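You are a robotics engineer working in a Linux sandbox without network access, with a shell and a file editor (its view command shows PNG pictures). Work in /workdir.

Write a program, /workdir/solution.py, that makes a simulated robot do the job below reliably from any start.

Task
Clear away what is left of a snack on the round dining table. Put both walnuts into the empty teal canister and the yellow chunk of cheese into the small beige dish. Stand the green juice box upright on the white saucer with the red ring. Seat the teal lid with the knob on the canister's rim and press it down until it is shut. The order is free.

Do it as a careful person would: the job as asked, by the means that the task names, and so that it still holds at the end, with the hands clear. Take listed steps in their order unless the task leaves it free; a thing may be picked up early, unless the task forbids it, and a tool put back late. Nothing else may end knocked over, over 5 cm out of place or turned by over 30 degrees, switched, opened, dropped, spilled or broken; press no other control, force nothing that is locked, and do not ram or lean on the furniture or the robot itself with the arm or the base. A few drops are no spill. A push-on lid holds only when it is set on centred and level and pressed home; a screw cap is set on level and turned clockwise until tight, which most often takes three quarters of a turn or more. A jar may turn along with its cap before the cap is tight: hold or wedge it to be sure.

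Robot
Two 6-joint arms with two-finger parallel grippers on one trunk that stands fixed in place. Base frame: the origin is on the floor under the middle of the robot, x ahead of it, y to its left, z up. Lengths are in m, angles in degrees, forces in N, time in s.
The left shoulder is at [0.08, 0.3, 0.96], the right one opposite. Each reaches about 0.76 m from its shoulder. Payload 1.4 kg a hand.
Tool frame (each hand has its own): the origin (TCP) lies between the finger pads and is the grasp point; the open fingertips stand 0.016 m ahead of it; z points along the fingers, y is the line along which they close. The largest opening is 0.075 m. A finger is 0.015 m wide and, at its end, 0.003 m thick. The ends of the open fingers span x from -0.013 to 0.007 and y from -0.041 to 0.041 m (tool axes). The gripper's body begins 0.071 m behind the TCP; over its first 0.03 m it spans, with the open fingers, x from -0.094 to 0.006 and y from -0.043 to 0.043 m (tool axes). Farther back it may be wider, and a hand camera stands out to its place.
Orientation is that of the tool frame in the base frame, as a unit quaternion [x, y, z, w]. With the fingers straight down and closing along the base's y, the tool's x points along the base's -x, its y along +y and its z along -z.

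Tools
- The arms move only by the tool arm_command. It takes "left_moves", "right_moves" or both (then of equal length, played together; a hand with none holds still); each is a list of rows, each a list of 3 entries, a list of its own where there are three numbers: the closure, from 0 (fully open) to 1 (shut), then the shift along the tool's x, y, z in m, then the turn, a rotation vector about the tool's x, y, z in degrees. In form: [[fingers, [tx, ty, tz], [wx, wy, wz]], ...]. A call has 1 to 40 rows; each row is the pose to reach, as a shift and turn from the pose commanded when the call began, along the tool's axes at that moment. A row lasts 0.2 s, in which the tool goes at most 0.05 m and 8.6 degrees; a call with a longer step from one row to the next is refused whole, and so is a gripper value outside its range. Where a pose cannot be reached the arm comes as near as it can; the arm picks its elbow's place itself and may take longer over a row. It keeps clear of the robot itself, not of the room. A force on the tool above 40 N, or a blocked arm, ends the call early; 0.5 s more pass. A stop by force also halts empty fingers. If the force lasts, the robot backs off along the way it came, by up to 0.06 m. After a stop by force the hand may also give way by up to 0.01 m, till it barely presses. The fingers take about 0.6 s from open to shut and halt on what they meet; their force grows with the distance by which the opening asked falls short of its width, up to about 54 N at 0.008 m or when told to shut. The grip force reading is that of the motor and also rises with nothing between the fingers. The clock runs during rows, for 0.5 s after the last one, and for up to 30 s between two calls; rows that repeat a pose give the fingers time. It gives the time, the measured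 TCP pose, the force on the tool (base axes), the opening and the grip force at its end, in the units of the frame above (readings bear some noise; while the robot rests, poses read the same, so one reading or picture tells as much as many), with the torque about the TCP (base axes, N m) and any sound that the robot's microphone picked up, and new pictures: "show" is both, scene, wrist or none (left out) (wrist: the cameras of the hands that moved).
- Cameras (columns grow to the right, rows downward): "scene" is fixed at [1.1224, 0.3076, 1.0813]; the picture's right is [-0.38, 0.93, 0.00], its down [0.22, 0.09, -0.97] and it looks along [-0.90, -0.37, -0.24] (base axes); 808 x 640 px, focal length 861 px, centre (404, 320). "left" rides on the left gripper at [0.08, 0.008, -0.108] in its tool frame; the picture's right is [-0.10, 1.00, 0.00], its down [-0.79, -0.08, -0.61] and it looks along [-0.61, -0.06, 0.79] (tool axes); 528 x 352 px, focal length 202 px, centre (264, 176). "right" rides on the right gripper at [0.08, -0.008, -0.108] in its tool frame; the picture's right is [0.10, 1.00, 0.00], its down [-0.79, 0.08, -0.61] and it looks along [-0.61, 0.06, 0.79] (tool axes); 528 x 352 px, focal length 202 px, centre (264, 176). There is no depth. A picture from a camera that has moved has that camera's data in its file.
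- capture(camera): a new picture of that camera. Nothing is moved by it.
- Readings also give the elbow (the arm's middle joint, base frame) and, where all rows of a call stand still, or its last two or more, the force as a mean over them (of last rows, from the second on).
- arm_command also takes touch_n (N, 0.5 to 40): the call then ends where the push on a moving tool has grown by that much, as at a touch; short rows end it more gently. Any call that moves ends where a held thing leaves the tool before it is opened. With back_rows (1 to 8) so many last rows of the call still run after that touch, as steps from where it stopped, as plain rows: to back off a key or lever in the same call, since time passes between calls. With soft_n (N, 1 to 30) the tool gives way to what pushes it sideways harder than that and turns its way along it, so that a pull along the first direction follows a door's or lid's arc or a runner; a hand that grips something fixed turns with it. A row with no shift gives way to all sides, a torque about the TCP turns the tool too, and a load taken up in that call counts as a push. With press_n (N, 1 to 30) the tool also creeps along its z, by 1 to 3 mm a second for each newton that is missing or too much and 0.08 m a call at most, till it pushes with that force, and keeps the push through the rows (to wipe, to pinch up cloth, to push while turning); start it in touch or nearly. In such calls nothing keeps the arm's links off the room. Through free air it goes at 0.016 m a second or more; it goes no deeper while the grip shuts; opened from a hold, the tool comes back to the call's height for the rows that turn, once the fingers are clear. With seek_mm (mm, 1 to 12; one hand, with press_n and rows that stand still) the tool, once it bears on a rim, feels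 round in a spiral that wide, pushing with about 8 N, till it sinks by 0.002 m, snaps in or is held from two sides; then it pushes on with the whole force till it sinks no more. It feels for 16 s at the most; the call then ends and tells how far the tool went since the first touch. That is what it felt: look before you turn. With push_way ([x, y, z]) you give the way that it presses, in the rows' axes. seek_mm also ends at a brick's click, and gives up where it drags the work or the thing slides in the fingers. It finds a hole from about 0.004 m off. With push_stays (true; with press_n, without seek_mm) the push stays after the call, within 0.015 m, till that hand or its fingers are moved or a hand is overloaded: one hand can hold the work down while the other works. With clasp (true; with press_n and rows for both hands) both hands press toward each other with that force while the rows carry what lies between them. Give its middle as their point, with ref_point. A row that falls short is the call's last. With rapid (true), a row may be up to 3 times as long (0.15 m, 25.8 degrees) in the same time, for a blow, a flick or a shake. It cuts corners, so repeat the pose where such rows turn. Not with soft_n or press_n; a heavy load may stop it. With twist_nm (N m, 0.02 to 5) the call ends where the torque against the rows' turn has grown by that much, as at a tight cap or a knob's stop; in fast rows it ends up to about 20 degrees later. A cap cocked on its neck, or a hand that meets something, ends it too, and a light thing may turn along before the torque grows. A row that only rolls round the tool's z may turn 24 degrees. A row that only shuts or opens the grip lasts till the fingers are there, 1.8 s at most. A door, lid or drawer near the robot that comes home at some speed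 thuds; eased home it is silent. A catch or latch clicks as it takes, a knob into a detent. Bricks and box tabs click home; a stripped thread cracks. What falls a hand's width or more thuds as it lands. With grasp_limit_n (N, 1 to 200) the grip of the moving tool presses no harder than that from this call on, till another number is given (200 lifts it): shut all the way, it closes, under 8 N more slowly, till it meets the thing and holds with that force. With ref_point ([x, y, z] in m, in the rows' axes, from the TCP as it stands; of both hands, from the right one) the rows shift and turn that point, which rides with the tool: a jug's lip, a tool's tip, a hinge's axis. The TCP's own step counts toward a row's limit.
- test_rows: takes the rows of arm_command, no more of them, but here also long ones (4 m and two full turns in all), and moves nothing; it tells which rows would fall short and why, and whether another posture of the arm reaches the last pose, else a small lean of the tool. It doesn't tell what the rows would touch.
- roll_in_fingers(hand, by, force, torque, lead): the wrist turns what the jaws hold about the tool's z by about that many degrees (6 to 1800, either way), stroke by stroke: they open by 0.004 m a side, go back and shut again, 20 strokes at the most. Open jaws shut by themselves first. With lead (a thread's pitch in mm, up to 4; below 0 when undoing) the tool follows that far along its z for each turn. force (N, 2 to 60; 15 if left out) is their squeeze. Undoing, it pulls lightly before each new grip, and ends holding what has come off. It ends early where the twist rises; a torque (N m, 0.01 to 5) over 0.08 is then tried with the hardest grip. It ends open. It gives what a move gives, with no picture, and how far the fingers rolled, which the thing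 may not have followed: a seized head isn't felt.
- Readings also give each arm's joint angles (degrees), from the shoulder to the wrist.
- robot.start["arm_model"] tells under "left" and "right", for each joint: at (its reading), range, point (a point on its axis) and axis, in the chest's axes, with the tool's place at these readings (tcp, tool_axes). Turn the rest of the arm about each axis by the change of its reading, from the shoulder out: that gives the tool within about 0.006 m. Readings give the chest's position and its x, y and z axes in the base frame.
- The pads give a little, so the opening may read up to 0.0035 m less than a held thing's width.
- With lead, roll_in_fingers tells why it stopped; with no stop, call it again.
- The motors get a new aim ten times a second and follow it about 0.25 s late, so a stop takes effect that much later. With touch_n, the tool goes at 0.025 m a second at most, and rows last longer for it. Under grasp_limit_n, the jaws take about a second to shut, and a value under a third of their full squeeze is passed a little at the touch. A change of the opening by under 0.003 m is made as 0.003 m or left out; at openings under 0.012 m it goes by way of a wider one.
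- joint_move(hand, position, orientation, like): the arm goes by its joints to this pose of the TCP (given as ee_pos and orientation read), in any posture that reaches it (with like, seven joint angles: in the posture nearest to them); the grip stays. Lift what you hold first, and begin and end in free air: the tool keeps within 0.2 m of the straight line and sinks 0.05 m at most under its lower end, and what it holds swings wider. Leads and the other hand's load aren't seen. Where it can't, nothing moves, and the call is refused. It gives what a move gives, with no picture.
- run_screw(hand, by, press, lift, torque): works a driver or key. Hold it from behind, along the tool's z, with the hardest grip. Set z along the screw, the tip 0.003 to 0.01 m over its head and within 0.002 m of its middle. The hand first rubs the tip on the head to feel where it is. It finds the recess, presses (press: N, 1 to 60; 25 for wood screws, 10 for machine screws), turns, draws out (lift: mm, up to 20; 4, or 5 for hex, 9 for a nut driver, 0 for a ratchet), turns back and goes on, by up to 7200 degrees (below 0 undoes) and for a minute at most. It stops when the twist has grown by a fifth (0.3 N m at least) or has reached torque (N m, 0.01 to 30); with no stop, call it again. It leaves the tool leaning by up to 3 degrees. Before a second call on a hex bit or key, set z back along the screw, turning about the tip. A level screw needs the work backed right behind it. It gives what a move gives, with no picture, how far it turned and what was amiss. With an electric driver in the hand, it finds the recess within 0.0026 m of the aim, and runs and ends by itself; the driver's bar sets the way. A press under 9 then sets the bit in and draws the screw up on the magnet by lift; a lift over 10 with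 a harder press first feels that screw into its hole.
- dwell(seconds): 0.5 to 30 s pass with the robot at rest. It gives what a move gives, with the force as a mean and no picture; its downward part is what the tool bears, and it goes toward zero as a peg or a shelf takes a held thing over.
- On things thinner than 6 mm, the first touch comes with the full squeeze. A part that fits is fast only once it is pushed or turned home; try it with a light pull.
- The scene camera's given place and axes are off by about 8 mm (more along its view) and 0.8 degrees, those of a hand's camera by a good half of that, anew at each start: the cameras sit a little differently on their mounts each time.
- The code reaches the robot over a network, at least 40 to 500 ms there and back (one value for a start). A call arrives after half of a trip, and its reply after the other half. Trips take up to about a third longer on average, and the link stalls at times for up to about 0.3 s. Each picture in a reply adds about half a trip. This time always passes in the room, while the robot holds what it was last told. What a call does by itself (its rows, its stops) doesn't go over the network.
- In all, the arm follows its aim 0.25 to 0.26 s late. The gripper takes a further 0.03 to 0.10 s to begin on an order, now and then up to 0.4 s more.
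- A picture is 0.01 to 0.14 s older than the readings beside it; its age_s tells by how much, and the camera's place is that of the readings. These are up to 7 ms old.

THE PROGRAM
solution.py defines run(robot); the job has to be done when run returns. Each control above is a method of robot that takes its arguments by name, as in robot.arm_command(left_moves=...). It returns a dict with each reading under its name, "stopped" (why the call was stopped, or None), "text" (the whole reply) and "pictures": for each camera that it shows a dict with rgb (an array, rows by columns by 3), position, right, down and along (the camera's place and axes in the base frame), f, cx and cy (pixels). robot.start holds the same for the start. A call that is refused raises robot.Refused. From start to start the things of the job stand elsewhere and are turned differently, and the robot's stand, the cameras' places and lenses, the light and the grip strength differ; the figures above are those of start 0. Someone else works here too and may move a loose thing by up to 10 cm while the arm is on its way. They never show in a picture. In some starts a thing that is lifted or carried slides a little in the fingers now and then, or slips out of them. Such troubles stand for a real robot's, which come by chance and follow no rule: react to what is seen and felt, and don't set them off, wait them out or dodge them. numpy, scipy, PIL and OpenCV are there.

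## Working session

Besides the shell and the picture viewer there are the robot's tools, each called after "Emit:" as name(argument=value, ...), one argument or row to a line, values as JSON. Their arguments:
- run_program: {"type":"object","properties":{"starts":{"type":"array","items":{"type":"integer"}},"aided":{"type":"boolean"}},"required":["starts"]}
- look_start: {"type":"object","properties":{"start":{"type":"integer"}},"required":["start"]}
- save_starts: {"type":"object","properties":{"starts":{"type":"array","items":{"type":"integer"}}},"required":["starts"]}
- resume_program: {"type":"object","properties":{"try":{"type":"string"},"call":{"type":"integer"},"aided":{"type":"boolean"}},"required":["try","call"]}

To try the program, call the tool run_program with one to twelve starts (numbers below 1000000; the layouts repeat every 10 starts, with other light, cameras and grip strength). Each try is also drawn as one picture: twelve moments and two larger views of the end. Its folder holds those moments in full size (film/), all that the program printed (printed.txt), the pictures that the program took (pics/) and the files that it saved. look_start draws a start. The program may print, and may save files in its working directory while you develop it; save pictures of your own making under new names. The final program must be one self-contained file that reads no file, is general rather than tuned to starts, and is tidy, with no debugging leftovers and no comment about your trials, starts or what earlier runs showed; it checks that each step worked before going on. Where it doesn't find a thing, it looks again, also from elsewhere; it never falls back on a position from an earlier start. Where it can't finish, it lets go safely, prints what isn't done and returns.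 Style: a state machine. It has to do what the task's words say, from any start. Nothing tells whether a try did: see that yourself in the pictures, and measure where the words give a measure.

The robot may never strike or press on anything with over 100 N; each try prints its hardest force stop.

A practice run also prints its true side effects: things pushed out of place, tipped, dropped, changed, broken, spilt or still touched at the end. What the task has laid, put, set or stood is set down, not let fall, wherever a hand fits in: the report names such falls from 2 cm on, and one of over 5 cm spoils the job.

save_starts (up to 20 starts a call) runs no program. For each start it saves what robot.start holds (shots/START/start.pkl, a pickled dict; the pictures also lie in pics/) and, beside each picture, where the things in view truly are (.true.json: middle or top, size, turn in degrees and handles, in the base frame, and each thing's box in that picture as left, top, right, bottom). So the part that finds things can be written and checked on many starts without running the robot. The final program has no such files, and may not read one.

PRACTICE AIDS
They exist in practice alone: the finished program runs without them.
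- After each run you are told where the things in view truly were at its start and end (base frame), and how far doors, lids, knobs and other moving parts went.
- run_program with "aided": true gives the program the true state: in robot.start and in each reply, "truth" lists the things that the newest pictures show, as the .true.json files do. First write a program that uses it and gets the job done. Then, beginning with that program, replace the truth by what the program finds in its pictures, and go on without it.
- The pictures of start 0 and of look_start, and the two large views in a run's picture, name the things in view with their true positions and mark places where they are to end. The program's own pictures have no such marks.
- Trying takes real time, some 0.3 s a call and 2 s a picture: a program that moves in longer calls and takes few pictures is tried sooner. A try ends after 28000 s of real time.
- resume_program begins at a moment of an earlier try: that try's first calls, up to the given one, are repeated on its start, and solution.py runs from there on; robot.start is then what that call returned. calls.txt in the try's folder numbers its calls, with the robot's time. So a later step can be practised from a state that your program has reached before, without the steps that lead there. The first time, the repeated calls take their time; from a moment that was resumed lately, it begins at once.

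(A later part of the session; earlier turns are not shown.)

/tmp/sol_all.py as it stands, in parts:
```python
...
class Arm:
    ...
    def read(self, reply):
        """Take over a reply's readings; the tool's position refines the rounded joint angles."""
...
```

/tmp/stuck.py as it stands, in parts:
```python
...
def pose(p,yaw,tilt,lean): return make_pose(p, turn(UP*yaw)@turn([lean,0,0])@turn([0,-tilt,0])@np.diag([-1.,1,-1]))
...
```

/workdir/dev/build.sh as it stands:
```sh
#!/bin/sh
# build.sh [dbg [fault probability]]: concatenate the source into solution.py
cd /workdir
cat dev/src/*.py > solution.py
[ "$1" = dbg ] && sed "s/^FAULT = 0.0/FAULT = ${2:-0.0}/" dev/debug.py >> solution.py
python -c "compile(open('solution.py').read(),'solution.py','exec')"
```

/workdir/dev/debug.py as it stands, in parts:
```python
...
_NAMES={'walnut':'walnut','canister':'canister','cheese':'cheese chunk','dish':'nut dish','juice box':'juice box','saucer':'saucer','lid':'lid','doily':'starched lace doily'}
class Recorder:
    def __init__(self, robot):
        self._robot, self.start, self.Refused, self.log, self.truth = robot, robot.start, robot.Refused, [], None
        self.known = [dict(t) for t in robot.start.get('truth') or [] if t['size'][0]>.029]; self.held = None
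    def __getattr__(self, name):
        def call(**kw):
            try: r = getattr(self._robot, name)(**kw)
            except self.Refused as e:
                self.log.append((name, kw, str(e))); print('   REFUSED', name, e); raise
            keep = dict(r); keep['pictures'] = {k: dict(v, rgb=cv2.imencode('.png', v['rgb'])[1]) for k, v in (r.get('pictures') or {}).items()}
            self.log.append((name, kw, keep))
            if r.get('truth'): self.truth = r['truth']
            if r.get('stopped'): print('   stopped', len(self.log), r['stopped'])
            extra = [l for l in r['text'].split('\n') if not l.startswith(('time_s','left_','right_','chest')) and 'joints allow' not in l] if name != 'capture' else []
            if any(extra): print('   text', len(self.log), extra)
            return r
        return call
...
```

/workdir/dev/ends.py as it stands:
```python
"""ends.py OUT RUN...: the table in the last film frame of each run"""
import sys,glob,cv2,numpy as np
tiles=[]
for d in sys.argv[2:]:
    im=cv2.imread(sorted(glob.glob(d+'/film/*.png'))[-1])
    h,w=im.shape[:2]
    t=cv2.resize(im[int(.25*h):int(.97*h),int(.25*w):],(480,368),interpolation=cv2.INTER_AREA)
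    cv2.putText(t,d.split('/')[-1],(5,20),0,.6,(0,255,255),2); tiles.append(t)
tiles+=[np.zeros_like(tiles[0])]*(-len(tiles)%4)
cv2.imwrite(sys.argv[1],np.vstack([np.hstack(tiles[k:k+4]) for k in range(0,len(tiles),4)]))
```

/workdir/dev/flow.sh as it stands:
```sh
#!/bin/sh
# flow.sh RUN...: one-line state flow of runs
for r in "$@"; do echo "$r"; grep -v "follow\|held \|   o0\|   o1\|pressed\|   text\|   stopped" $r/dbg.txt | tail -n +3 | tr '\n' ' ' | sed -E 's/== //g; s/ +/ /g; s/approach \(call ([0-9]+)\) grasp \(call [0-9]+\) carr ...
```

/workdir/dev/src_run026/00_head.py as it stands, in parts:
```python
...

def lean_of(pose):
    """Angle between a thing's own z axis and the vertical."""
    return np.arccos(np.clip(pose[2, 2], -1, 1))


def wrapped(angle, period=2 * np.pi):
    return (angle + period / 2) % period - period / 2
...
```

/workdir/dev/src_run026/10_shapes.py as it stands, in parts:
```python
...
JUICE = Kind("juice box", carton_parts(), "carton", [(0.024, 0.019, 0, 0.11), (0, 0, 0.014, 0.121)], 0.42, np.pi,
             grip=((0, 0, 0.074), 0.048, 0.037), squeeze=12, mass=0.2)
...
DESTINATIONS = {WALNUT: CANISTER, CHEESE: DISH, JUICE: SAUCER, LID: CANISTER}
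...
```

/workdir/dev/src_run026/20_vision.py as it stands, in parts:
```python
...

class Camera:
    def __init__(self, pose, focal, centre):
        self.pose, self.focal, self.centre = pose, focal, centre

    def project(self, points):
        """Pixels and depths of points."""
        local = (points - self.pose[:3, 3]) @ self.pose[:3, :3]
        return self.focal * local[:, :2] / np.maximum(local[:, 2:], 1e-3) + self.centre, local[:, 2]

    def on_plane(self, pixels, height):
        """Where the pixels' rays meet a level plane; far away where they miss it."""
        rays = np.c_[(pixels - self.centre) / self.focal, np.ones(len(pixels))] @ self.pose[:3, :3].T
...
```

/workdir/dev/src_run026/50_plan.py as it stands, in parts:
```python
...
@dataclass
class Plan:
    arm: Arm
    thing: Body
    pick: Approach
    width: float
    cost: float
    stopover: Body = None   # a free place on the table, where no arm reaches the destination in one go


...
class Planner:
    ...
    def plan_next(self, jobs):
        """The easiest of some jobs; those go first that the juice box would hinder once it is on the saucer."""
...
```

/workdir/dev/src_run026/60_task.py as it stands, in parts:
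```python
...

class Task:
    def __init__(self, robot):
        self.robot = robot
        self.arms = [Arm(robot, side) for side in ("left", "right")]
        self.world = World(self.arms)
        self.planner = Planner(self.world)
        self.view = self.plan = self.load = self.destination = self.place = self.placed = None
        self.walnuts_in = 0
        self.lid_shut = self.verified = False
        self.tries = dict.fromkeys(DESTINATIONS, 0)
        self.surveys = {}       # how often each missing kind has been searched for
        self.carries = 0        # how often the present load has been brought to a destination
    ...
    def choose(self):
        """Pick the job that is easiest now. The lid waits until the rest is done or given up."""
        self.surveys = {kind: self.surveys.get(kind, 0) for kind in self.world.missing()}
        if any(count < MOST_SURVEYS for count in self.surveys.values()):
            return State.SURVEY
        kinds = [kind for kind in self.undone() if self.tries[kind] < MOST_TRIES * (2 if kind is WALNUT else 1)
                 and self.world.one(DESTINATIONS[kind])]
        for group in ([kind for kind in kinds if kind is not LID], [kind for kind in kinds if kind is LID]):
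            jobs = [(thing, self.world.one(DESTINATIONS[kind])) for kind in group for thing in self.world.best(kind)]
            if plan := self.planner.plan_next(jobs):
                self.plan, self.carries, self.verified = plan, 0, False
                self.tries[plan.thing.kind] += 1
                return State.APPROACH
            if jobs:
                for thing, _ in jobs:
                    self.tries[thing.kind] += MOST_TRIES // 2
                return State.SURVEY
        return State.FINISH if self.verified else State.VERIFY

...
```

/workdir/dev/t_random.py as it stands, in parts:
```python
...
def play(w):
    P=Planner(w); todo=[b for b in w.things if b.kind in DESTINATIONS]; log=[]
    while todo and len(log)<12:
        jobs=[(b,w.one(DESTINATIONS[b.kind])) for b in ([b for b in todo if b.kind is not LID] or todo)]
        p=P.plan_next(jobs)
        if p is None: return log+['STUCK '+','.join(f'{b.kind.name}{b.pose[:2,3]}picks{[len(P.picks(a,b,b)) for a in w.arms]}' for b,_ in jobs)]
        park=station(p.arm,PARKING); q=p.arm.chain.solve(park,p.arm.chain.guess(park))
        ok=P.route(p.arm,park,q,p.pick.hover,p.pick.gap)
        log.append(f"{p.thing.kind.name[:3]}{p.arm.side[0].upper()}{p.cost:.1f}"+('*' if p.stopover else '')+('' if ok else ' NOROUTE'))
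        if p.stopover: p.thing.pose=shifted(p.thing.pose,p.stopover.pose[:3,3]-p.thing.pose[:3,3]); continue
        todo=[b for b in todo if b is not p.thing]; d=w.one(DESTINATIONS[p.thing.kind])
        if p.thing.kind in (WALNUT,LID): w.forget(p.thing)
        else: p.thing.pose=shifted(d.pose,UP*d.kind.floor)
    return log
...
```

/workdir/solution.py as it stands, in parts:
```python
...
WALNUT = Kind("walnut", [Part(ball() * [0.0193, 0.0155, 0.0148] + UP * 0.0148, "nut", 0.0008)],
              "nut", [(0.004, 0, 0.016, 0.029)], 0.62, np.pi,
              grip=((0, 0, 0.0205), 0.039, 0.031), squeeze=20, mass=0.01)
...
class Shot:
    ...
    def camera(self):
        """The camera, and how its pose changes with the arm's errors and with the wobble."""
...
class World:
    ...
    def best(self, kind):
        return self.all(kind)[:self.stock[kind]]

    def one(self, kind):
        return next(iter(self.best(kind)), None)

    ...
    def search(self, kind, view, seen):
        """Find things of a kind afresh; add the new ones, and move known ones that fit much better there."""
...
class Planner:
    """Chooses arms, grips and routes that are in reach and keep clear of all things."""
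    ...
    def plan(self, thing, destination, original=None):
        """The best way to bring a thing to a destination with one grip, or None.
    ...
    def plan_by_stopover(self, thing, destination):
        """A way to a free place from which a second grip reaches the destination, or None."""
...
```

```bash
cd /workdir/dev; cat > sub.py <<'E'
import os
def path(p): return next(q for q in ('/workdir/dev/'+p,'/workdir/dev/src/'+p) if os.path.exists(q))
def sub(p, *pairs):
    p=path(p); s=open(p).read()
    for a,b in pairs:
        assert s.count(a)==1,(p,a,s.count(a))
        s=s.replace(a,b)
    open(p,'w').write(s)
def between(p, a, b, text):
    p=path(p); s=open(p).read(); assert s.count(a)==1,(a,s.count(a)); i=s.index(a); j=s.index(b,i+1)
    open(p,'w').write(s[:i]+text+s[j:])
E
PYTHONPATH=. python /tmp/e.py || exit 1; cd ..; grep -n "    def " dev/src/50_plan.py; export OMP_NUM_THREADS=1 OPENBLAS_NUM_THREADS=1; timeout 540 python dev/t_random.py "range(-10,0)" > /tmp/r0.txt 2>&1 & timeout 540 python dev/t_random.py "0,2,4,5,7,9,15,17,115,117" > /tmp/r1.txt 2>&1; wait; cat /tmp/r0.txt /tmp/r1.txt | cut -c1-200
```

```text
46:    def __init__(self, bodies):
50:    def distance(self, points, radii=0.0):
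98:    def __init__(self, world):
101:    def others(self, *left_out):
104:    def clearance(self, arm, tool, angles, gap, obstacles, load=None, vessel=None):
120:    def approach(self, arm, hover, goal, gap, obstacles, load=None, vessel=None):
136:    def grips(thing):
145:    def picks(self, thing, slants=(0.0,)):
165:    def release_poses(load, destination):
179:    def placings(self, arm, load, destination, moved=None):
193:    def placing(self, arm, load, destination):
198:    def plan_direct(self, thing, picks, destination):
216:    def plan_by_stopover(self, thing, picks, destination):
226:    def plan(self, thing, destination):
234:    def supposing(self, thing, place):
240:    def plan_next(self, jobs):
253:    def free_places(self, thing, near):
265:    def route(self, arm, start, angles, end, gap, load=None, left_out=()):
275:        def margin(waypoints):
294:        def raised(pose, height, back):
298:        def choices():
-10 can [0.48 0.16] walL4.8 juiR1.8 cheR2.2 walR6.7* walL2.7 lidL1.8 42s
-9 can [0.53 0.04] juiR2.2 walL2.6 cheR2.6 walR2.7 lidL1.9 24s
-8 can [0.47 0.16] juiR1.8 cheR2.1 walL2.3 walL3.0 lidL1.8 33s
-7 can [0.48 0.18] juiR2.1 cheR2.2 walL2.6 walL3.5 lidL2.1 29s
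-6 can [0.4  0.22] juiL1.8 cheR2.1 walL2.8 walL4.2 lidL1.8 28s
-5 can [0.52 0.12] juiR1.8 cheR2.2 walL3.0 walL3.7 lidL1.8 29s
-4 can [0.46 0.17] juiR1.9 cheR2.3 walL4.3 walL4.8 lidL1.8 25s
-3 can [0.46 0.22] walL2.8 juiR1.8 cheR2.4 walL3.3 lidL1.8 23s
-2 can [0.52 0.04] juiR1.8 cheR2.2 walR2.4 walL3.1 lidL1.9 31s
-1 can [0.57 0.15] walL3.9 juiL1.9 walL2.3 cheR2.6 lidL1.9 34s
0 can [0.55 0.13] juiR1.9 cheR2.1 walL3.5 walR14.8*/ walL4.4 lidL1.9 48s
2 can [0.49 0.13] juiR2.0 cheR2.0 walL5.9 STUCK walnut[0.68 0.  ]picks(0, 0) 31s
4 can [0.46 0.23] juiR1.8 cheR2.1 walL2.7 walL8.8/ lidL1.8 41s
5 can [0.53 0.14] juiR1.8 cheR3.1 walL3.9 STUCK walnut[0.64 0.09]picks(0, 0) 24s
7 can [0.51 0.19] walR8.6* walL4.0 juiR2.1 cheR2.2 walL4.0 lidL1.9 35s
9 can [0.45 0.19] juiR1.9 cheR2.0 walL3.2 STUCK walnut[0.41 0.1 ]picks(0, 0) 32s
15 can [0.56 0.14] juiR2.0 cheR2.0 walL2.4 walR14.2*/ walL2.9 lidL1.9 48s
17 can [0.46 0.21] walL5.4 juiL2.0 cheR2.1 walL8.9/ lidL1.8 42s
115 can [0.52 0.12] juiR2.0 cheR2.2 walL3.4 walR13.7*/ walL3.5 lidL1.8 68s
117 can [0.43 0.22] juiR1.8 cheR2.1 walL2.4 walL8.5/ lidL1.8 44s
```

```bash
cd /workdir
cat > dev/force_slant.py <<'E'

def _plan(self, thing, destination):
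    for slants in (SLANTS if thing.kind is WALNUT else [], [0.0]):
        picks = self.picks(thing, slants)
        if plan := self.plan_direct(thing, picks, destination) or self.plan_by_stopover(thing, picks, destination):
            if len(slants) == 2: plan.cost -= SLANT_COST
            return plan
Planner.plan = _plan
E
sh dev/build.sh dbg; cat dev/force_slant.py >> solution.py; python -c "compile(open('solution.py').read(),'s','exec')"; awk 'length>120{print FILENAME":"FNR": "length}' dev/src/*.py
```

```text
(no output)
```

Emit:
run_program(
  starts=[70,71,73,74,76],
  aided=true,
)

```text
start 70: the program ran to its end; ended at 398 s after 223 calls; force stops 0; side effects: none; picture: runs/028_start70/film.png
truly, at the start (base frame, m): walnut middle [0.424, 0.069, 0.755], turned 145.0 degrees; canister middle [0.477, 0.161, 0.807], turned 44.0 degrees; walnut middle [0.631, -0.086, 0.754], turned -94.0 degrees; cheese chunk middle [0.496, -0.252, 0.76], turned -5.0 degrees; nut dish middle [0.426, -0.303, 0.755], turned -101.0 degrees; juice box middle [0.389, -0.199, 0.799], turned 165.0 degrees; saucer middle [0.367, -0.039, 0.749], turned 59.0 degrees; lid middle [0.389, -0.199, 0.856], turned 165.0 degrees; lid middle [0.593, 0.246, 0.762], turned -45.0 degrees; starched lace doily middle [0.688, -0.245, 0.741], turned -53.0 degrees; crystal paperweight middle [0.701, -0.235, 0.782], turned -52.0 degrees
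truly, at the end (base frame, m): canister middle [0.477, 0.161, 0.807], turned 44.0 degrees; cheese chunk middle [0.426, -0.304, 0.77], turned 1.0 degrees; nut dish middle [0.427, -0.304, 0.755], turned -101.0 degrees; juice box middle [0.365, -0.042, 0.803], turned -134.0 degrees; saucer middle [0.367, -0.039, 0.749], turned 59.0 degrees; lid middle [0.477, 0.161, 0.883], turned -30.0 degrees

start 71: the program ran to its end; ended at 331 s after 197 calls; force stops 0; side effects: none; picture: runs/028_start71/film.png
truly, at the start (base frame, m): walnut middle [0.377, 0.122, 0.755], turned 51.0 degrees; canister middle [0.57, 0.154, 0.807], turned 51.0 degrees; walnut middle [0.598, 0.028, 0.754], turned -54.0 degrees; cheese chunk middle [0.469, -0.381, 0.76], turned -115.0 degrees; nut dish middle [0.416, -0.302, 0.755], turned -92.0 degrees; juice box middle [0.411, -0.149, 0.799], turned -50.0 degrees; saucer middle [0.475, -0.02, 0.749], turned 115.0 degrees; lid middle [0.411, -0.149, 0.856], turned -50.0 degrees; lid middle [0.628, 0.281, 0.762], turned -45.0 degrees; starched lace doily middle [0.723, -0.21, 0.741], turned -53.0 degrees; crystal paperweight middle [0.736, -0.2, 0.782], turned -52.0 degrees
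truly, at the end (base frame, m): canister middle [0.57, 0.154, 0.807], turned 51.0 degrees; cheese chunk middle [0.417, -0.302, 0.77], turned -90.0 degrees; nut dish middle [0.416, -0.302, 0.755], turned -92.0 degrees; juice box middle [0.472, -0.022, 0.803], turned 31.0 degrees; saucer middle [0.475, -0.02, 0.749], turned 115.0 degrees

start 73: the program ran to its end; ended at 371 s after 189 calls; force stops 0; side effects: none; picture: runs/028_start73/film.png
truly, at the start (base frame, m): walnut middle [0.353, 0.151, 0.755], turned -111.0 degrees; canister middle [0.459, 0.216, 0.807], turned -136.0 degrees; walnut middle [0.642, 0.027, 0.754], turned 70.0 degrees; cheese chunk middle [0.415, -0.351, 0.76], turned 77.0 degrees; nut dish middle [0.333, -0.146, 0.755], turned -136.0 degrees; juice box middle [0.426, -0.206, 0.799], turned -119.0 degrees; saucer middle [0.396, 0.042, 0.749], turned -45.0 degrees; lid middle [0.426, -0.206, 0.856], turned -119.0 degrees; lid middle [0.593, 0.317, 0.762], turned -45.0 degrees; starched lace doily middle [0.688, -0.175, 0.741], turned -53.0 degrees; crystal paperweight middle [0.701, -0.165, 0.782], turned -52.0 degrees
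truly, at the end (base frame, m): canister middle [0.459, 0.216, 0.807], turned -136.0 degrees; cheese chunk middle [0.333, -0.147, 0.77], turned 29.0 degrees; nut dish middle [0.333, -0.146, 0.755], turned -136.0 degrees; juice box middle [0.392, 0.04, 0.803], turned -136.0 degrees; saucer middle [0.396, 0.042, 0.749], turned -45.0 degrees; lid middle [0.459, 0.216, 0.883], turned -45.0 degrees

start 74: the program ran to its end; ended at 360 s after 193 calls; force stops 0; side effects: none; picture: runs/028_start74/film.png
truly, at the start (base frame, m): walnut middle [0.378, 0.105, 0.755], turned -43.0 degrees; canister middle [0.46, 0.171, 0.807], turned -50.0 degrees; walnut middle [0.576, -0.111, 0.754], turned -108.0 degrees; cheese chunk middle [0.524, -0.214, 0.76], turned -63.0 degrees; nut dish middle [0.359, -0.259, 0.755], turned 29.0 degrees; juice box middle [0.489, -0.146, 0.799], turned 145.0 degrees; saucer middle [0.402, -0.05, 0.749], turned 146.0 degrees; lid middle [0.489, -0.146, 0.856], turned 145.0 degrees; lid middle [0.593, 0.246, 0.762], turned -45.0 degrees; starched lace doily middle [0.688, -0.245, 0.741], turned -53.0 degrees; crystal paperweight middle [0.701, -0.235, 0.782], turned -52.0 degrees
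truly, at the end (base frame, m): canister middle [0.46, 0.171, 0.807], turned -50.0 degrees; cheese chunk middle [0.359, -0.259, 0.77], turned 15.0 degrees; nut dish middle [0.359, -0.259, 0.755], turned 29.0 degrees; juice box middle [0.397, -0.053, 0.803], turned -150.0 degrees; saucer middle [0.402, -0.05, 0.749], turned 146.0 degrees; lid middle [0.46, 0.171, 0.883], turned -45.0 degrees

start 76: the program ran to its end; ended at 331 s after 196 calls; force stops 0; side effects: none; picture: runs/028_start76/film.png
truly, at the start (base frame, m): walnut middle [0.332, 0.154, 0.755], turned -128.0 degrees; canister middle [0.403, 0.216, 0.807], turned 137.0 degrees; walnut middle [0.542, -0.086, 0.754], turned 161.0 degrees; cheese chunk middle [0.39, -0.296, 0.76], turned 49.0 degrees; nut dish middle [0.438, -0.198, 0.755], turned 145.0 degrees; juice box middle [0.317, -0.109, 0.799], turned 149.0 degrees; saucer middle [0.363, 0.022, 0.749], turned -134.0 degrees; lid middle [0.317, -0.109, 0.856], turned 149.0 degrees; lid middle [0.557, 0.281, 0.762], turned -45.0 degrees; starched lace doily middle [0.652, -0.21, 0.741], turned -53.0 degrees; crystal paperweight middle [0.665, -0.2, 0.782], turned -52.0 degrees; round dining table middle [0.729, -0.088, 0.37], turned -35.0 degrees
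truly, at the end (base frame, m): canister middle [0.403, 0.216, 0.807], turned 137.0 degrees; cheese chunk middle [0.438, -0.198, 0.77], turned 15.0 degrees; nut dish middle [0.438, -0.198, 0.755], turned 145.0 degrees; juice box middle [0.36, 0.025, 0.803], turned 134.0 degrees; saucer middle [0.363, 0.022, 0.749], turned -134.0 degrees; lid middle [0.403, 0.216, 0.883], turned -30.0 degrees
```

```bash
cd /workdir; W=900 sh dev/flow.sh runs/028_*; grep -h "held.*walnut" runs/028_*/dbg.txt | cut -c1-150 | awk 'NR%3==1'
```

```text
runs/028_start70
juice box[ 38.5 -20.3] right y-16 t10 c1.79 AGCS@47 ck cheese[ 49.3 -25.9] right y-6 t10 c2.21 AGCS@71 ck walnut[42.4 6.4] left y-38 t23/ c2.39 AGCS@94 ck walnut[63.1 -9.2] right y58 t35/ c6.17 AGCS@123 ck walnut[50.8 1.3] left y-35 t23/ c2.73 AGCS@148 ck lid[59.6 24.1] left y-30 t25 c1.85 AGCS@179 press@200 ck choose@209 verify@209 choose@222 finish@222 

runs/028_start71
juice box[ 41.1 -15. ] right y-49 t18 c2.00 AGCS@47 ck walnut[37.8 12.2] left y50 t18/ c2.33 AGCS@71 ck cheese[ 47.1 -38.5] right y-25 t18 c2.63 AGCS@94 ck walnut[60. 2.7] left y-35 t35/ c3.25 AGCS@119 ck lid[63.2 28.1] left y-15 t32 c1.94 AGCS@148 press@174 ck choose@183 verify@183 choose@196 finish@196 

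runs/028_start73
juice box[ 42.3 -20.3] right y62 t18 c1.85 AGCS@47 ck cheese[ 41.5 -34.9] right y77 t10 c2.35 AGCS@71 ck walnut[34.7 15.6] left y-110 t18/ c2.41 AGCS@94 ck walnut[64. 3.7] left y-78 t41/ c2.80 AGCS@120 ck lid[58.3 32.6] left y-15 t18 c1.75 AGCS@144 press@166 ck choose@175 verify@175 choose@188 finish@188 

runs/028_start74
juice box[ 48.8 -14.4] right y-34 t18 c1.93 AGCS@47 ck walnut[37.6 10.7] left y-42 t23/ c2.34 AGCS@72 ck cheese[ 52.5 -21.1] right y-62 t18 c2.35 AGCS@95 ck walnut[ 57.7 -10.7] left y-57 t41/ c3.40 AGCS@120 ck lid[59.1 25. ] left y-15 t18 c1.81 AGCS@145 press@170 ck choose@179 verify@179 choose@192 finish@192 

runs/028_start76
walnut[33.2 14.9] left y-98 t15/ c3.68 AGCS@47 ck juice box[ 31.4 -11.6] left y-32 t18 c1.79 AGCS@72 ck cheese[ 38.5 -30.5] right y49 t10 c2.12 AGCS@97 ck walnut[54.1 -9.3] left y-9 t35/ c2.39 AGCS@122 ck lid[55.9 27.4] left y-30 t18 c1.77 AGCS@151 press@173 ck choose@182 verify@182 choose@195 finish@195 

   held fit d [-0.  -0.6 -1.9] [-0.1 -0.1 -0.2] lean 0.5 z 27.4 gap 29.4 walnut(3.2,-5.4,-2°) [([0.768, 0.797], 1), ([0.74, 0.768], 0)]
   held same d [0. 0. 0.] [0. 0. 0.] lean 0.3 z 27.3 gap 29.7 walnut(-0.2,-6.9,-7°) [([0.739, 0.779], 69), ([0.767, 0.795], 1)]
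   held same d [0. 0. 0.] [0. 0. 0.] lean 15.3 z 147.6 gap 30.4 walnut(4.5,-2.8,-5°) [([0.739, 0.779], 69), ([0.885, 0.925], 16)]
   held same d [0. 0. 0.] [0. 0. 0.] lean 26.7 z 162.7 gap 29.5 walnut(3.6,2.2,6°) [([0.891, 0.939], 26), ([0.74, 0.768], 0)]
   held same d [0. 0. 0.] [0. 0. 0.] lean 15.0 z 146.9 gap 29.4 walnut(7.5,-2.3,-8°) [([0.736, 0.782], 83), ([0.884, 0.921], 15)]
   held same d [0. 0. 0.] [0. 0. 0.] lean 17.1 z 154.0 gap 29.6 walnut(-8.1,9.1,-3°) [([0.886, 0.928], 17), ([0.74, 0.768], 0)]
   held same d [0. 0. 0.] [0. 0. 0.] lean 25.3 z 154.7 gap 29.6 walnut(-9.6,9.6,12°) [([0.738, 0.781], 139), ([0.885, 0.929], 25)]
   held same d [0. 0. 0.] [0. 0. 0.] lean 14.8 z 152.7 gap 29.5 walnut(-2.5,2.6,-1°) [([0.89, 0.927], 15), ([0.74, 0.768], 0)]
   held fit d [ 1.4 -0.4  1.6] [ 0.1  0.  -0.3] lean 20.7 z 152.3 gap 30.5 walnut(2.7,2.8,-36°) [([0.744, 0.773], 180), ([0.889, 0.929], 23)]
   held same d [0. 0. 0.] [0. 0. 0.] lean 18.3 z 153.5 gap 31.0 walnut(0.3,-4.7,-4°) [([0.886, 0.929], 18), ([0.74, 0.768], 0)]
   held same d [0. 0. 0.] [0. 0. 0.] lean 20.9 z 156.0 gap 28.5 walnut(0.2,-4.0,-9°) [([0.736, 0.782], 83), ([0.887, 0.931], 21)]
```

```bash
cd /workdir; sh dev/build.sh; python - <<'E'
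import ast,re,collections
s=open('/workdir/solution.py').read(); t=ast.parse(s)
words=collections.Counter(re.findall(r'[A-Za-z_]\w*',s))
names=set()
for n in ast.walk(t):
    if isinstance(n,(ast.FunctionDef,ast.ClassDef)): names.add(n.name)
    elif isinstance(n,ast.alias): names.add(n.asname or n.name)
    elif isinstance(n,ast.Name) and isinstance(n.ctx,ast.Store): names.add(n.id)
    elif isinstance(n,ast.Attribute) and isinstance(n.ctx,ast.Store): names.add(n.attr)
print('used once:',sorted(n for n in names if words[n]==1))
for f in ast.walk(t):
    if isinstance(f,ast.FunctionDef):
        st={n.id for n in ast.walk(f) if isinstance(n,ast.Name) and isinstance(n.ctx,ast.Store)}|{a.arg for a in f.args.args}
        ld={n.id for n in ast.walk(f) if isinstance(n,ast.Name) and isinstance(n.ctx,ast.Load)}
        if st-ld-{'_','self'}: print(f.name,st-ld-{'_','self'})
print([l for l in s.split('\n') if re.search(r'truth|\bopen\(|pickle|debug|trial run|TODO|imwrite|time\.',l)])
print(len(s.split('\n')),max(map(len,s.split('\n'))), re.findall(r'\S\n# ---.*',s), re.findall(r'\n\n\n\n+',s))
E
grep -n -B3 '^# -----' solution.py | head -60; tail -c 200 solution.py | od -c | tail -3; sed -n '/def plan_direct/,/def free_places/p' solution.py; head -c 600 runs/026_start121/calls.txt; grep -c snap runs/026_start121/calls.txt
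```

```text
used once: ['__post_init__', 'carry', 'check', 'choose', 'grasp', 'lean_of', 'recover', 'set_down', 'survey', 'verify']
[]
1960 120 [')\n# ------------------------------------------------------------------ vision', 't\n# ----------------------------------------------------------- state machine'] []
28-EYE = np.eye(3)
29-
30-
31:# ---------------------------------------------------------------- geometry
--
136-    return np.array(list(product(*axes)))
137-
138-
139:# ------------------------------------------------------------------ shapes
--
261-                        balls(lattice((-0.044, 0, -0.17), (-0.044, 0, -0.12), 0.02), 0.035),
262-                        balls(lattice((0.0, 0, -0.113), (0.07, 0, -0.113), 0.015), 0.013),
263-                        balls([(0.086, 0, -0.114)], 0.026)])
264:# ------------------------------------------------------------------ vision
--
710-    return view.pose, normal[:6, :6]
711-
712-
713:# -------------------------------------------------------------------- arms
--
950-        return Shot(self, self.angles, self.chain.loads(self.angles), self.gap, lens), picture
951-
952-
953:# ------------------------------------------------------------- world model
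--
1193-        self.covariances = {arm: covariance[np.ix_(columns[arm], columns[arm])] for arm in self.arms}
1194-
1195-
1196:# ---------------------------------------------------------------- planning
--
1508-            if best_margin >= 0:
1509-                break
1510-        return best
1511:# ----------------------------------------------------------- state machine
0000260   :  \n                   T   a   s   k   (   r   o   b   o   t
0000300   )   .   r   u   n   (   )  \n
0000310
    def plan_direct(self, thing, picks, destination):
        """The best way to bring a thing to a destination with one of some picks, or None."""
        best, placings = None, {}
        any_way_up = thing.kind is WALNUT and destination.kind is CANISTER
        for arm, pick, load in picks:
            if best and pick.cost + 0.8 > best.cost:
                break
            hold = (arm,) if any_way_up else (arm, *np.round(pick.goal[2, :3], 2))
            if hold not in placings:
                placings[hold] = self.placings(arm, load, destination, thing)
            for place in placings[hold][:2]:
                if best and pick.cost + place.cost >= best.cost:
                    break
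                lifted = shifted(pick.goal, UP * LIFT)
                if self.route(arm, lifted, pick.angles, place.hover, load.width, load, [thing]):
                    best = Plan(arm, thing, pick, load.width, pick.cost + place.cost)
        return best

    def plan_by_stopover(self, thing, picks, destination):
        """A way to a free place from which a second grip reaches the destination, or None."""
        between = (thing.pose[:3, 3] + destination.pose[:3, 3]) / 2 * [0.85, 0.5, 1]
        for spot in self.free_places(thing, between)[:24:3]:
            if plan := self.plan_direct(thing, picks, spot):
                later, moved = self.supposing(thing, spot.pose[:3, 3])
                if later.plan_direct(moved, later.picks(moved), destination):
                    return replace(plan, stopover=spot, cost=plan.cost + STOPOVER_COST)
        return None

    def plan(self, thing, destination):
        """A way to bring a thing to a destination by the plainest means that serve, or None."""
        for slants in ([0.0], SLANTS if thing.kind is WALNUT else []):
            picks = self.picks(thing, slants)
            if plan := self.plan_direct(thing, picks, destination) or self.plan_by_stopover(thing, picks, destination):
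                return plan
        return None

    def supposing(self, thing, place):
        """A planner for the world as it would be with a thing at another place, and the thing there."""
        world, moved = copy(self.world), replace(thing, pose=make_pose(place, thing.pose[:3, :3]))
        world.things = [moved if body is thing else body for body in world.things]
        return Planner(world), moved

    def plan_next(self, jobs):
        """The easiest of some jobs; those go first that the juice box would hinder once it is on the saucer."""
        plans = [(plan, job) for job in jobs if (plan := self.plan(*job))]
        juice, saucer = next((job for job in jobs if job[0].kind is JUICE), (None, None))
        later = juice and self.supposing(juice, saucer.pose[:3, 3])[0]
        plans.sort(key=lambda entry: entry[0].cost)
        for plan, job in plans:
            if later and plan.thing is not juice:
                hindered = later.plan(*job)
                if hindered is None or hindered.cost > plan.cost + 0.3:
                    return plan
        return plans[0][0] if plans else None

    def free_places(self, thing, near):
1 1.3 s arm_command
2 2.6 s arm_command
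3 3.9 s joint_move
4 5.1 s joint_move
5 6.3 s dwell
6 6.4 s capture
7 7.7 s joint_move
8 8.8 s dwell
9 8.9 s capture
10 10.3 s joint_move
11 11.4 s dwell
12 11.6 s capture
13 12.8 s joint_move
14 14.0 s dwell
15 14.1 s capture
16 15.5 s joint_move
17 16.7 s dwell
18 16.9 s capture
19 18.1 s joint_move
20 19.2 s dwell
21 19.4 s capture
22 20.5 s joint_move
23 21.6 s dwell
24 21.8 s capture
25 23.3 s joint_move
26 24.8 s joint_move
27 25.9 s dwell
28 26.1 s capture
29 27.4 s joint_move
30 28.5 s dwell
31 28.6 s capture
32 30.0 s joint_move
33 31.1 s dwell
0
```

```bash
cd /workdir/dev; cat > /tmp/e.py <<'E'
from sub import *
lean='''def lean_of(pose):
    """Angle between a thing's own z axis and the vertical."""
    return np.arccos(np.clip(pose[2, 2], -1, 1))


'''
sub('00_head.py',(lean,''))
sub('debug.py',('class Recorder:',lean+'class Recorder:'))
sub('60_task.py',('''class Task:
    def __init__''','''class Task:
    """The state machine. Each state is the method of its name, which returns the next state."""

    def __init__'''))
sub('20_vision.py',('''class Camera:
    def __init__''','''class Camera:
    """A pinhole camera."""

    def __init__'''))
sub('50_plan.py',('''class Plan:
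    arm: Arm''','''class Plan:
    """Which arm takes which thing, and how."""
    arm: Arm'''),
('''        plans = [(plan, job) for job in jobs if (plan := self.plan(*job))]
        juice, saucer = next((job for job in jobs if job[0].kind is JUICE), (None, None))
        later = juice and self.supposing(juice, saucer.pose[:3, 3])[0]
        plans.sort(key=lambda entry: entry[0].cost)
        for plan, job in plans:
            if later and plan.thing is not juice:
                hindered = later.plan(*job)
                if hindered is None or hindered.cost > plan.cost + 0.3:
                    return plan
        return plans[0][0] if plans else None
''','''        plans = sorted(filter(None, (self.plan(*job) for job in jobs.items())), key=lambda plan: plan.cost)
        juice = next((thing for thing in jobs if thing.kind is JUICE), None)
        later = juice and self.supposing(juice, jobs[juice].pose[:3, 3])[0]
        for plan in plans:
            if later and plan.thing is not juice:
                hindered = later.plan(plan.thing, jobs[plan.thing])
                if hindered is None or hindered.cost > plan.cost + 0.3:
                    return plan
        return next(iter(plans), None)
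'''),
('''        """The easiest of some jobs; those go first that the juice box would hinder once it is on the saucer."""
''','''        """The plan for the easiest of some jobs, which are given as each thing's destination.

        Those go first that the juice box would hinder once it is on the saucer.
        """
'''))
sub('60_task.py',
('jobs = [(thing, self.world.one(DESTINATIONS[kind])) for kind in group for thing in self.world.best(kind)]',
 'jobs = {thing: self.world.one(DESTINATIONS[kind]) for kind in group for thing in self.world.best(kind)}'),
('for thing, _ in jobs:','for thing in jobs:'))
sub('t_random.py',('p=P.plan_next(jobs)','p=P.plan_next(dict(jobs))'))
for f in ('10_shapes.py','50_plan.py'):
    s=open(path(f)).read().rstrip('\n')+'\n\n\n'; open(path(f),'w').write(s)
E
PYTHONPATH=. python /tmp/e.py || exit 1; cd ..; sh dev/build.sh; grep -c lean_of solution.py; awk 'length>120' solution.py | wc -l; OMP_NUM_THREADS=1 python dev/t_random.py "-10,"; md5sum solution.py; cp solution.py dev/solution_final1.py
```

```text
0
0
-10 can [0.48 0.16] walL4.8 juiR1.8 cheR2.2 walR6.7* walL2.7 lidL1.8 35s
43f58149451723ca8008acd3b80b2cef  solution.py
```

Emit:
run_program(
  starts=[200,201,202,203,204,205,206,207,208,209],
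)

```text
start 200: the program ran to its end; ended at 357 s after 217 calls; force stops 0; side effects: none; picture: runs/029_start200/film.png
truly, at the start (base frame, m): walnut middle [0.424, 0.069, 0.755], turned 145.0 degrees; canister middle [0.477, 0.161, 0.807], turned 44.0 degrees; walnut middle [0.631, -0.086, 0.754], turned -94.0 degrees; cheese chunk middle [0.496, -0.252, 0.76], turned -5.0 degrees; nut dish middle [0.426, -0.303, 0.755], turned -101.0 degrees; juice box middle [0.389, -0.199, 0.799], turned 165.0 degrees; saucer middle [0.367, -0.039, 0.749], turned 59.0 degrees; lid middle [0.389, -0.199, 0.856], turned 165.0 degrees; lid middle [0.593, 0.246, 0.762], turned -45.0 degrees; starched lace doily middle [0.688, -0.245, 0.741], turned -53.0 degrees; crystal paperweight middle [0.701, -0.235, 0.782], turned -52.0 degrees
truly, at the end (base frame, m): canister middle [0.477, 0.161, 0.807], turned 44.0 degrees; cheese chunk middle [0.425, -0.304, 0.77], turned 1.0 degrees; nut dish middle [0.426, -0.303, 0.755], turned -102.0 degrees; juice box middle [0.365, -0.04, 0.803], turned -134.0 degrees; saucer middle [0.367, -0.039, 0.749], turned 59.0 degrees; lid middle [0.477, 0.161, 0.883], turned -30.0 degrees

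start 201: the program ran to its end; ended at 355 s after 188 calls; force stops 0; side effects: none; picture: runs/029_start201/film.png
truly, at the start (base frame, m): walnut middle [0.377, 0.122, 0.755], turned 51.0 degrees; canister middle [0.57, 0.154, 0.807], turned 51.0 degrees; walnut middle [0.598, 0.028, 0.754], turned -54.0 degrees; cheese chunk middle [0.469, -0.381, 0.76], turned -115.0 degrees; nut dish middle [0.416, -0.302, 0.755], turned -92.0 degrees; juice box middle [0.411, -0.149, 0.799], turned -50.0 degrees; saucer middle [0.475, -0.02, 0.749], turned 115.0 degrees; lid middle [0.411, -0.149, 0.856], turned -50.0 degrees; lid middle [0.628, 0.281, 0.762], turned -45.0 degrees; starched lace doily middle [0.723, -0.21, 0.741], turned -53.0 degrees; crystal paperweight middle [0.736, -0.2, 0.782], turned -52.0 degrees
truly, at the end (base frame, m): canister middle [0.57, 0.154, 0.807], turned 51.0 degrees; cheese chunk middle [0.418, -0.303, 0.769], turned -92.0 degrees; nut dish middle [0.416, -0.302, 0.755], turned -91.0 degrees; juice box middle [0.469, -0.016, 0.803], turned -31.0 degrees; saucer middle [0.475, -0.02, 0.749], turned 115.0 degrees

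start 202: the program ran to its end; ended at 296 s after 187 calls; force stops 0; side effects: none; picture: runs/029_start202/film.png
truly, at the start (base frame, m): walnut middle [0.409, 0.106, 0.755], turned -151.0 degrees; canister middle [0.521, 0.045, 0.807], turned -39.0 degrees; walnut middle [0.528, -0.155, 0.754], turned -101.0 degrees; cheese chunk middle [0.554, -0.289, 0.76], turned 132.0 degrees; nut dish middle [0.422, -0.387, 0.755], turned 6.0 degrees; juice box middle [0.398, -0.209, 0.799], turned 35.0 degrees; saucer middle [0.424, -0.074, 0.749], turned -43.0 degrees; lid middle [0.398, -0.209, 0.856], turned 35.0 degrees; lid middle [0.628, 0.211, 0.762], turned -45.0 degrees; starched lace doily middle [0.723, -0.281, 0.741], turned -53.0 degrees; crystal paperweight middle [0.736, -0.271, 0.782], turned -52.0 degrees
truly, at the end (base frame, m): canister middle [0.521, 0.044, 0.807], turned -39.0 degrees; cheese chunk middle [0.422, -0.387, 0.77], turned 165.0 degrees; nut dish middle [0.422, -0.387, 0.755], turned 6.0 degrees; juice box middle [0.423, -0.074, 0.803], turned 45.0 degrees; saucer middle [0.424, -0.074, 0.749], turned -43.0 degrees

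start 203: the program ran to its end; ended at 320 s after 199 calls; force stops 0; side effects: none; picture: runs/029_start203/film.png
truly, at the start (base frame, m): walnut middle [0.353, 0.151, 0.755], turned -111.0 degrees; canister middle [0.459, 0.216, 0.807], turned -136.0 degrees; walnut middle [0.642, 0.027, 0.754], turned 70.0 degrees; cheese chunk middle [0.415, -0.351, 0.76], turned 77.0 degrees; nut dish middle [0.333, -0.146, 0.755], turned -136.0 degrees; juice box middle [0.426, -0.206, 0.799], turned -119.0 degrees; saucer middle [0.396, 0.042, 0.749], turned -45.0 degrees; lid middle [0.426, -0.206, 0.856], turned -119.0 degrees; lid middle [0.593, 0.317, 0.762], turned -45.0 degrees; starched lace doily middle [0.688, -0.175, 0.741], turned -53.0 degrees; crystal paperweight middle [0.701, -0.165, 0.782], turned -52.0 degrees
truly, at the end (base frame, m): canister middle [0.459, 0.216, 0.807], turned -136.0 degrees; cheese chunk middle [0.333, -0.147, 0.77], turned 29.0 degrees; nut dish middle [0.333, -0.146, 0.755], turned -136.0 degrees; juice box middle [0.392, 0.039, 0.803], turned -135.0 degrees; saucer middle [0.396, 0.042, 0.749], turned -45.0 degrees; lid middle [0.459, 0.216, 0.883], turned -45.0 degrees

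start 204: the program ran to its end; ended at 298 s after 189 calls; force stops 0; side effects: none; picture: runs/029_start204/film.png
truly, at the start (base frame, m): walnut middle [0.378, 0.105, 0.755], turned -43.0 degrees; canister middle [0.46, 0.171, 0.807], turned -50.0 degrees; walnut middle [0.576, -0.111, 0.754], turned -108.0 degrees; cheese chunk middle [0.524, -0.214, 0.76], turned -63.0 degrees; nut dish middle [0.359, -0.259, 0.755], turned 29.0 degrees; juice box middle [0.489, -0.146, 0.799], turned 145.0 degrees; saucer middle [0.402, -0.05, 0.749], turned 146.0 degrees; lid middle [0.489, -0.146, 0.856], turned 145.0 degrees; lid middle [0.593, 0.246, 0.762], turned -45.0 degrees; starched lace doily middle [0.688, -0.245, 0.741], turned -53.0 degrees; crystal paperweight middle [0.701, -0.235, 0.782], turned -52.0 degrees
truly, at the end (base frame, m): canister middle [0.459, 0.171, 0.807], turned -50.0 degrees; cheese chunk middle [0.358, -0.259, 0.77], turned 15.0 degrees; nut dish middle [0.359, -0.259, 0.755], turned 29.0 degrees; juice box middle [0.399, -0.051, 0.803], turned -149.0 degrees; saucer middle [0.402, -0.05, 0.749], turned 146.0 degrees; lid middle [0.459, 0.171, 0.883], turned -45.0 degrees

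start 205: the program ran to its end; ended at 362 s after 191 calls; force stops 0; side effects: none; picture: runs/029_start205/film.png
truly, at the start (base frame, m): walnut middle [0.454, 0.225, 0.755], turned 0.0 degrees; canister middle [0.519, 0.116, 0.807], turned -131.0 degrees; walnut middle [0.558, -0.078, 0.754], turned -7.0 degrees; cheese chunk middle [0.393, -0.245, 0.76], turned 130.0 degrees; nut dish middle [0.405, -0.387, 0.755], turned -129.0 degrees; juice box middle [0.488, -0.246, 0.799], turned -27.0 degrees; saucer middle [0.414, -0.051, 0.749], turned 123.0 degrees; lid middle [0.488, -0.246, 0.856], turned -27.0 degrees; lid middle [0.593, 0.246, 0.762], turned -45.0 degrees; starched lace doily middle [0.688, -0.245, 0.741], turned -53.0 degrees; crystal paperweight middle [0.701, -0.235, 0.782], turned -52.0 degrees
truly, at the end (base frame, m): canister middle [0.519, 0.116, 0.807], turned -131.0 degrees; cheese chunk middle [0.404, -0.386, 0.77], turned 164.0 degrees; nut dish middle [0.405, -0.387, 0.755], turned -130.0 degrees; juice box middle [0.407, -0.055, 0.803], turned 30.0 degrees; saucer middle [0.414, -0.051, 0.749], turned 123.0 degrees

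start 206: the program ran to its end; ended at 376 s after 193 calls; force stops 0; side effects: none; picture: runs/029_start206/film.png
truly, at the start (base frame, m): walnut middle [0.332, 0.154, 0.755], turned -128.0 degrees; canister middle [0.403, 0.216, 0.807], turned 137.0 degrees; walnut middle [0.542, -0.086, 0.754], turned 161.0 degrees; cheese chunk middle [0.39, -0.296, 0.76], turned 49.0 degrees; nut dish middle [0.438, -0.198, 0.755], turned 145.0 degrees; juice box middle [0.317, -0.109, 0.799], turned 149.0 degrees; saucer middle [0.363, 0.022, 0.749], turned -134.0 degrees; lid middle [0.317, -0.109, 0.856], turned 149.0 degrees; lid middle [0.557, 0.281, 0.762], turned -45.0 degrees; starched lace doily middle [0.652, -0.21, 0.741], turned -53.0 degrees; crystal paperweight middle [0.665, -0.2, 0.782], turned -52.0 degrees; round dining table middle [0.729, -0.088, 0.37], turned -35.0 degrees
truly, at the end (base frame, m): canister middle [0.403, 0.216, 0.807], turned 137.0 degrees; cheese chunk middle [0.438, -0.198, 0.77], turned 15.0 degrees; nut dish middle [0.438, -0.198, 0.755], turned 145.0 degrees; juice box middle [0.36, 0.024, 0.803], turned 134.0 degrees; saucer middle [0.363, 0.022, 0.749], turned -134.0 degrees; lid middle [0.403, 0.216, 0.883], turned -30.0 degrees

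start 207: the program ran to its end; ended at 371 s after 191 calls; force stops 0; side effects: none; picture: runs/029_start207/film.png
truly, at the start (base frame, m): walnut middle [0.397, 0.103, 0.755], turned 112.0 degrees; canister middle [0.478, 0.181, 0.807], turned -52.0 degrees; walnut middle [0.52, 0.02, 0.754], turned 55.0 degrees; cheese chunk middle [0.491, -0.413, 0.76], turned -143.0 degrees; nut dish middle [0.353, -0.248, 0.755], turned -178.0 degrees; juice box middle [0.455, -0.298, 0.799], turned -79.0 degrees; saucer middle [0.368, -0.036, 0.749], turned 59.0 degrees; lid middle [0.455, -0.298, 0.856], turned -79.0 degrees; lid middle [0.593, 0.246, 0.762], turned -45.0 degrees; starched lace doily middle [0.688, -0.245, 0.741], turned -53.0 degrees; crystal paperweight middle [0.701, -0.235, 0.782], turned -52.0 degrees
truly, at the end (base frame, m): canister middle [0.478, 0.181, 0.807], turned -52.0 degrees; cheese chunk middle [0.352, -0.248, 0.77], turned -166.0 degrees; nut dish middle [0.353, -0.248, 0.755], turned -178.0 degrees; juice box middle [0.363, -0.04, 0.803], turned -46.0 degrees; saucer middle [0.368, -0.036, 0.749], turned 59.0 degrees; lid middle [0.478, 0.181, 0.883], turned -15.0 degrees

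start 208: the program ran to its end; ended at 411 s after 191 calls; force stops 0; side effects: none; picture: runs/029_start208/film.png
truly, at the start (base frame, m): walnut middle [0.329, 0.047, 0.755], turned 36.0 degrees; canister middle [0.466, 0.162, 0.807], turned -149.0 degrees; walnut middle [0.598, 0.062, 0.754], turned 138.0 degrees; cheese chunk middle [0.391, -0.333, 0.76], turned 148.0 degrees; nut dish middle [0.327, -0.204, 0.755], turned 158.0 degrees; juice box middle [0.464, -0.221, 0.799], turned -6.0 degrees; saucer middle [0.409, -0.064, 0.749], turned -23.0 degrees; lid middle [0.464, -0.221, 0.856], turned -6.0 degrees; lid middle [0.593, 0.246, 0.762], turned -45.0 degrees; starched lace doily middle [0.688, -0.245, 0.741], turned -53.0 degrees; crystal paperweight middle [0.701, -0.235, 0.782], turned -52.0 degrees
truly, at the end (base frame, m): canister middle [0.466, 0.162, 0.807], turned -149.0 degrees; cheese chunk middle [0.327, -0.204, 0.77], turned -166.0 degrees; nut dish middle [0.327, -0.204, 0.755], turned 157.0 degrees; juice box middle [0.401, -0.071, 0.803], turned 32.0 degrees; saucer middle [0.409, -0.064, 0.749], turned -23.0 degrees; lid middle [0.466, 0.162, 0.883], turned -44.0 degrees; lid middle [0.401, -0.071, 0.86], turned 32.0 degrees

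start 209: the program ran to its end; ended at 345 s after 199 calls; force stops 0; side effects: none; picture: runs/029_start209/film.png
truly, at the start (base frame, m): walnut middle [0.407, 0.067, 0.755], turned -178.0 degrees; canister middle [0.532, 0.042, 0.807], turned 137.0 degrees; walnut middle [0.569, -0.1, 0.754], turned 60.0 degrees; cheese chunk middle [0.554, -0.274, 0.76], turned 96.0 degrees; nut dish middle [0.403, -0.345, 0.755], turned -147.0 degrees; juice box middle [0.462, -0.216, 0.799], turned -90.0 degrees; saucer middle [0.431, -0.064, 0.749], turned -45.0 degrees; lid middle [0.462, -0.216, 0.856], turned -90.0 degrees; lid middle [0.628, 0.211, 0.762], turned -45.0 degrees; starched lace doily middle [0.723, -0.281, 0.741], turned -53.0 degrees; crystal paperweight middle [0.736, -0.271, 0.782], turned -52.0 degrees
truly, at the end (base frame, m): canister middle [0.532, 0.042, 0.807], turned 136.0 degrees; cheese chunk middle [0.403, -0.345, 0.77], turned 165.0 degrees; nut dish middle [0.403, -0.345, 0.755], turned -147.0 degrees; juice box middle [0.425, -0.066, 0.803], turned -149.0 degrees; saucer middle [0.431, -0.064, 0.749], turned -45.0 degrees
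```

```bash
cd /workdir; cat runs/029_*/printed.txt | wc -c; ls runs/029_start201/pics | tail -24 | tr '\n' ' '; python dev/ends.py /tmp/ends.png runs/029_*; python - <<'E'
import glob,cv2,numpy as np
tiles=[]
for d in sorted(glob.glob('/workdir/runs/029_*')):
    fs=sorted(glob.glob(d+'/pics/*left*.png')+glob.glob(d+'/pics/*left*.jpg'))
    print(d[-3:],len(fs),[f.split('/')[-1] for f in fs[-10:]])
E
```

```text
0
163_left.json 163_left.png 168_left.json 168_left.png 173_left.json 173_left.png 176_left.json 176_left.png 183_left.json 183_left.png 187_left.json 187_left.png 190_left.json 190_left.png 194_left.json 194_left.png 203_left.json 203_left.png 208_left.json 208_left.png 214_right.json 214_right.png 218_right.json 218_right.png 200 28 ['190_left.png', '196_left.png', '200_left.png', '204_left.png', '209_left.png', '213_left.png', '216_left.png', '219_left.png', '235_left.png', '239_left.png']
201 34 ['163_left.png', '168_left.png', '173_left.png', '176_left.png', '183_left.png', '187_left.png', '190_left.png', '194_left.png', '203_left.png', '208_left.png']
202 22 ['162_left.png', '168_left.png', '172_left.png', '175_left.png', '180_left.png', '183_left.png', '187_left.png', '190_left.png', '203_left.png', '207_left.png']
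203 29 ['175_left.png', '180_left.png', '183_left.png', '188_left.png', '192_left.png', '195_left.png', '198_left.png', '213_left.png', '217_left.png', '222_left.png']
204 28 ['166_left.png', '171_left.png', '176_left.png', '179_left.png', '185_left.png', '188_left.png', '191_left.png', '195_left.png', '205_left.png', '209_left.png']
205 28 ['169_left.png', '175_left.png', '180_left.png', '183_left.png', '189_left.png', '192_left.png', '195_left.png', '199_left.png', '209_left.png', '214_left.png']
206 35 ['178_left.png', '182_left.png', '186_left.png', '191_left.png', '195_left.png', '198_left.png', '201_left.png', '211_left.png', '215_left.png', '219_left.png']
207 28 ['172_left.png', '177_left.png', '182_left.png', '185_left.png', '191_left.png', '194_left.png', '197_left.png', '201_left.png', '212_left.png', '216_left.png']
208 28 ['166_left.png', '174_left.png', '178_left.png', '182_left.png', '187_left.png', '192_left.png', '195_left.png', '198_left.png', '210_left.png', '215_left.png']
209 22 ['139_left.png', '145_left.png', '184_left.png', '187_left.png', '193_left.png', '198_left.png', '201_left.png', '204_left.png', '216_left.png', '220_left.png']
```

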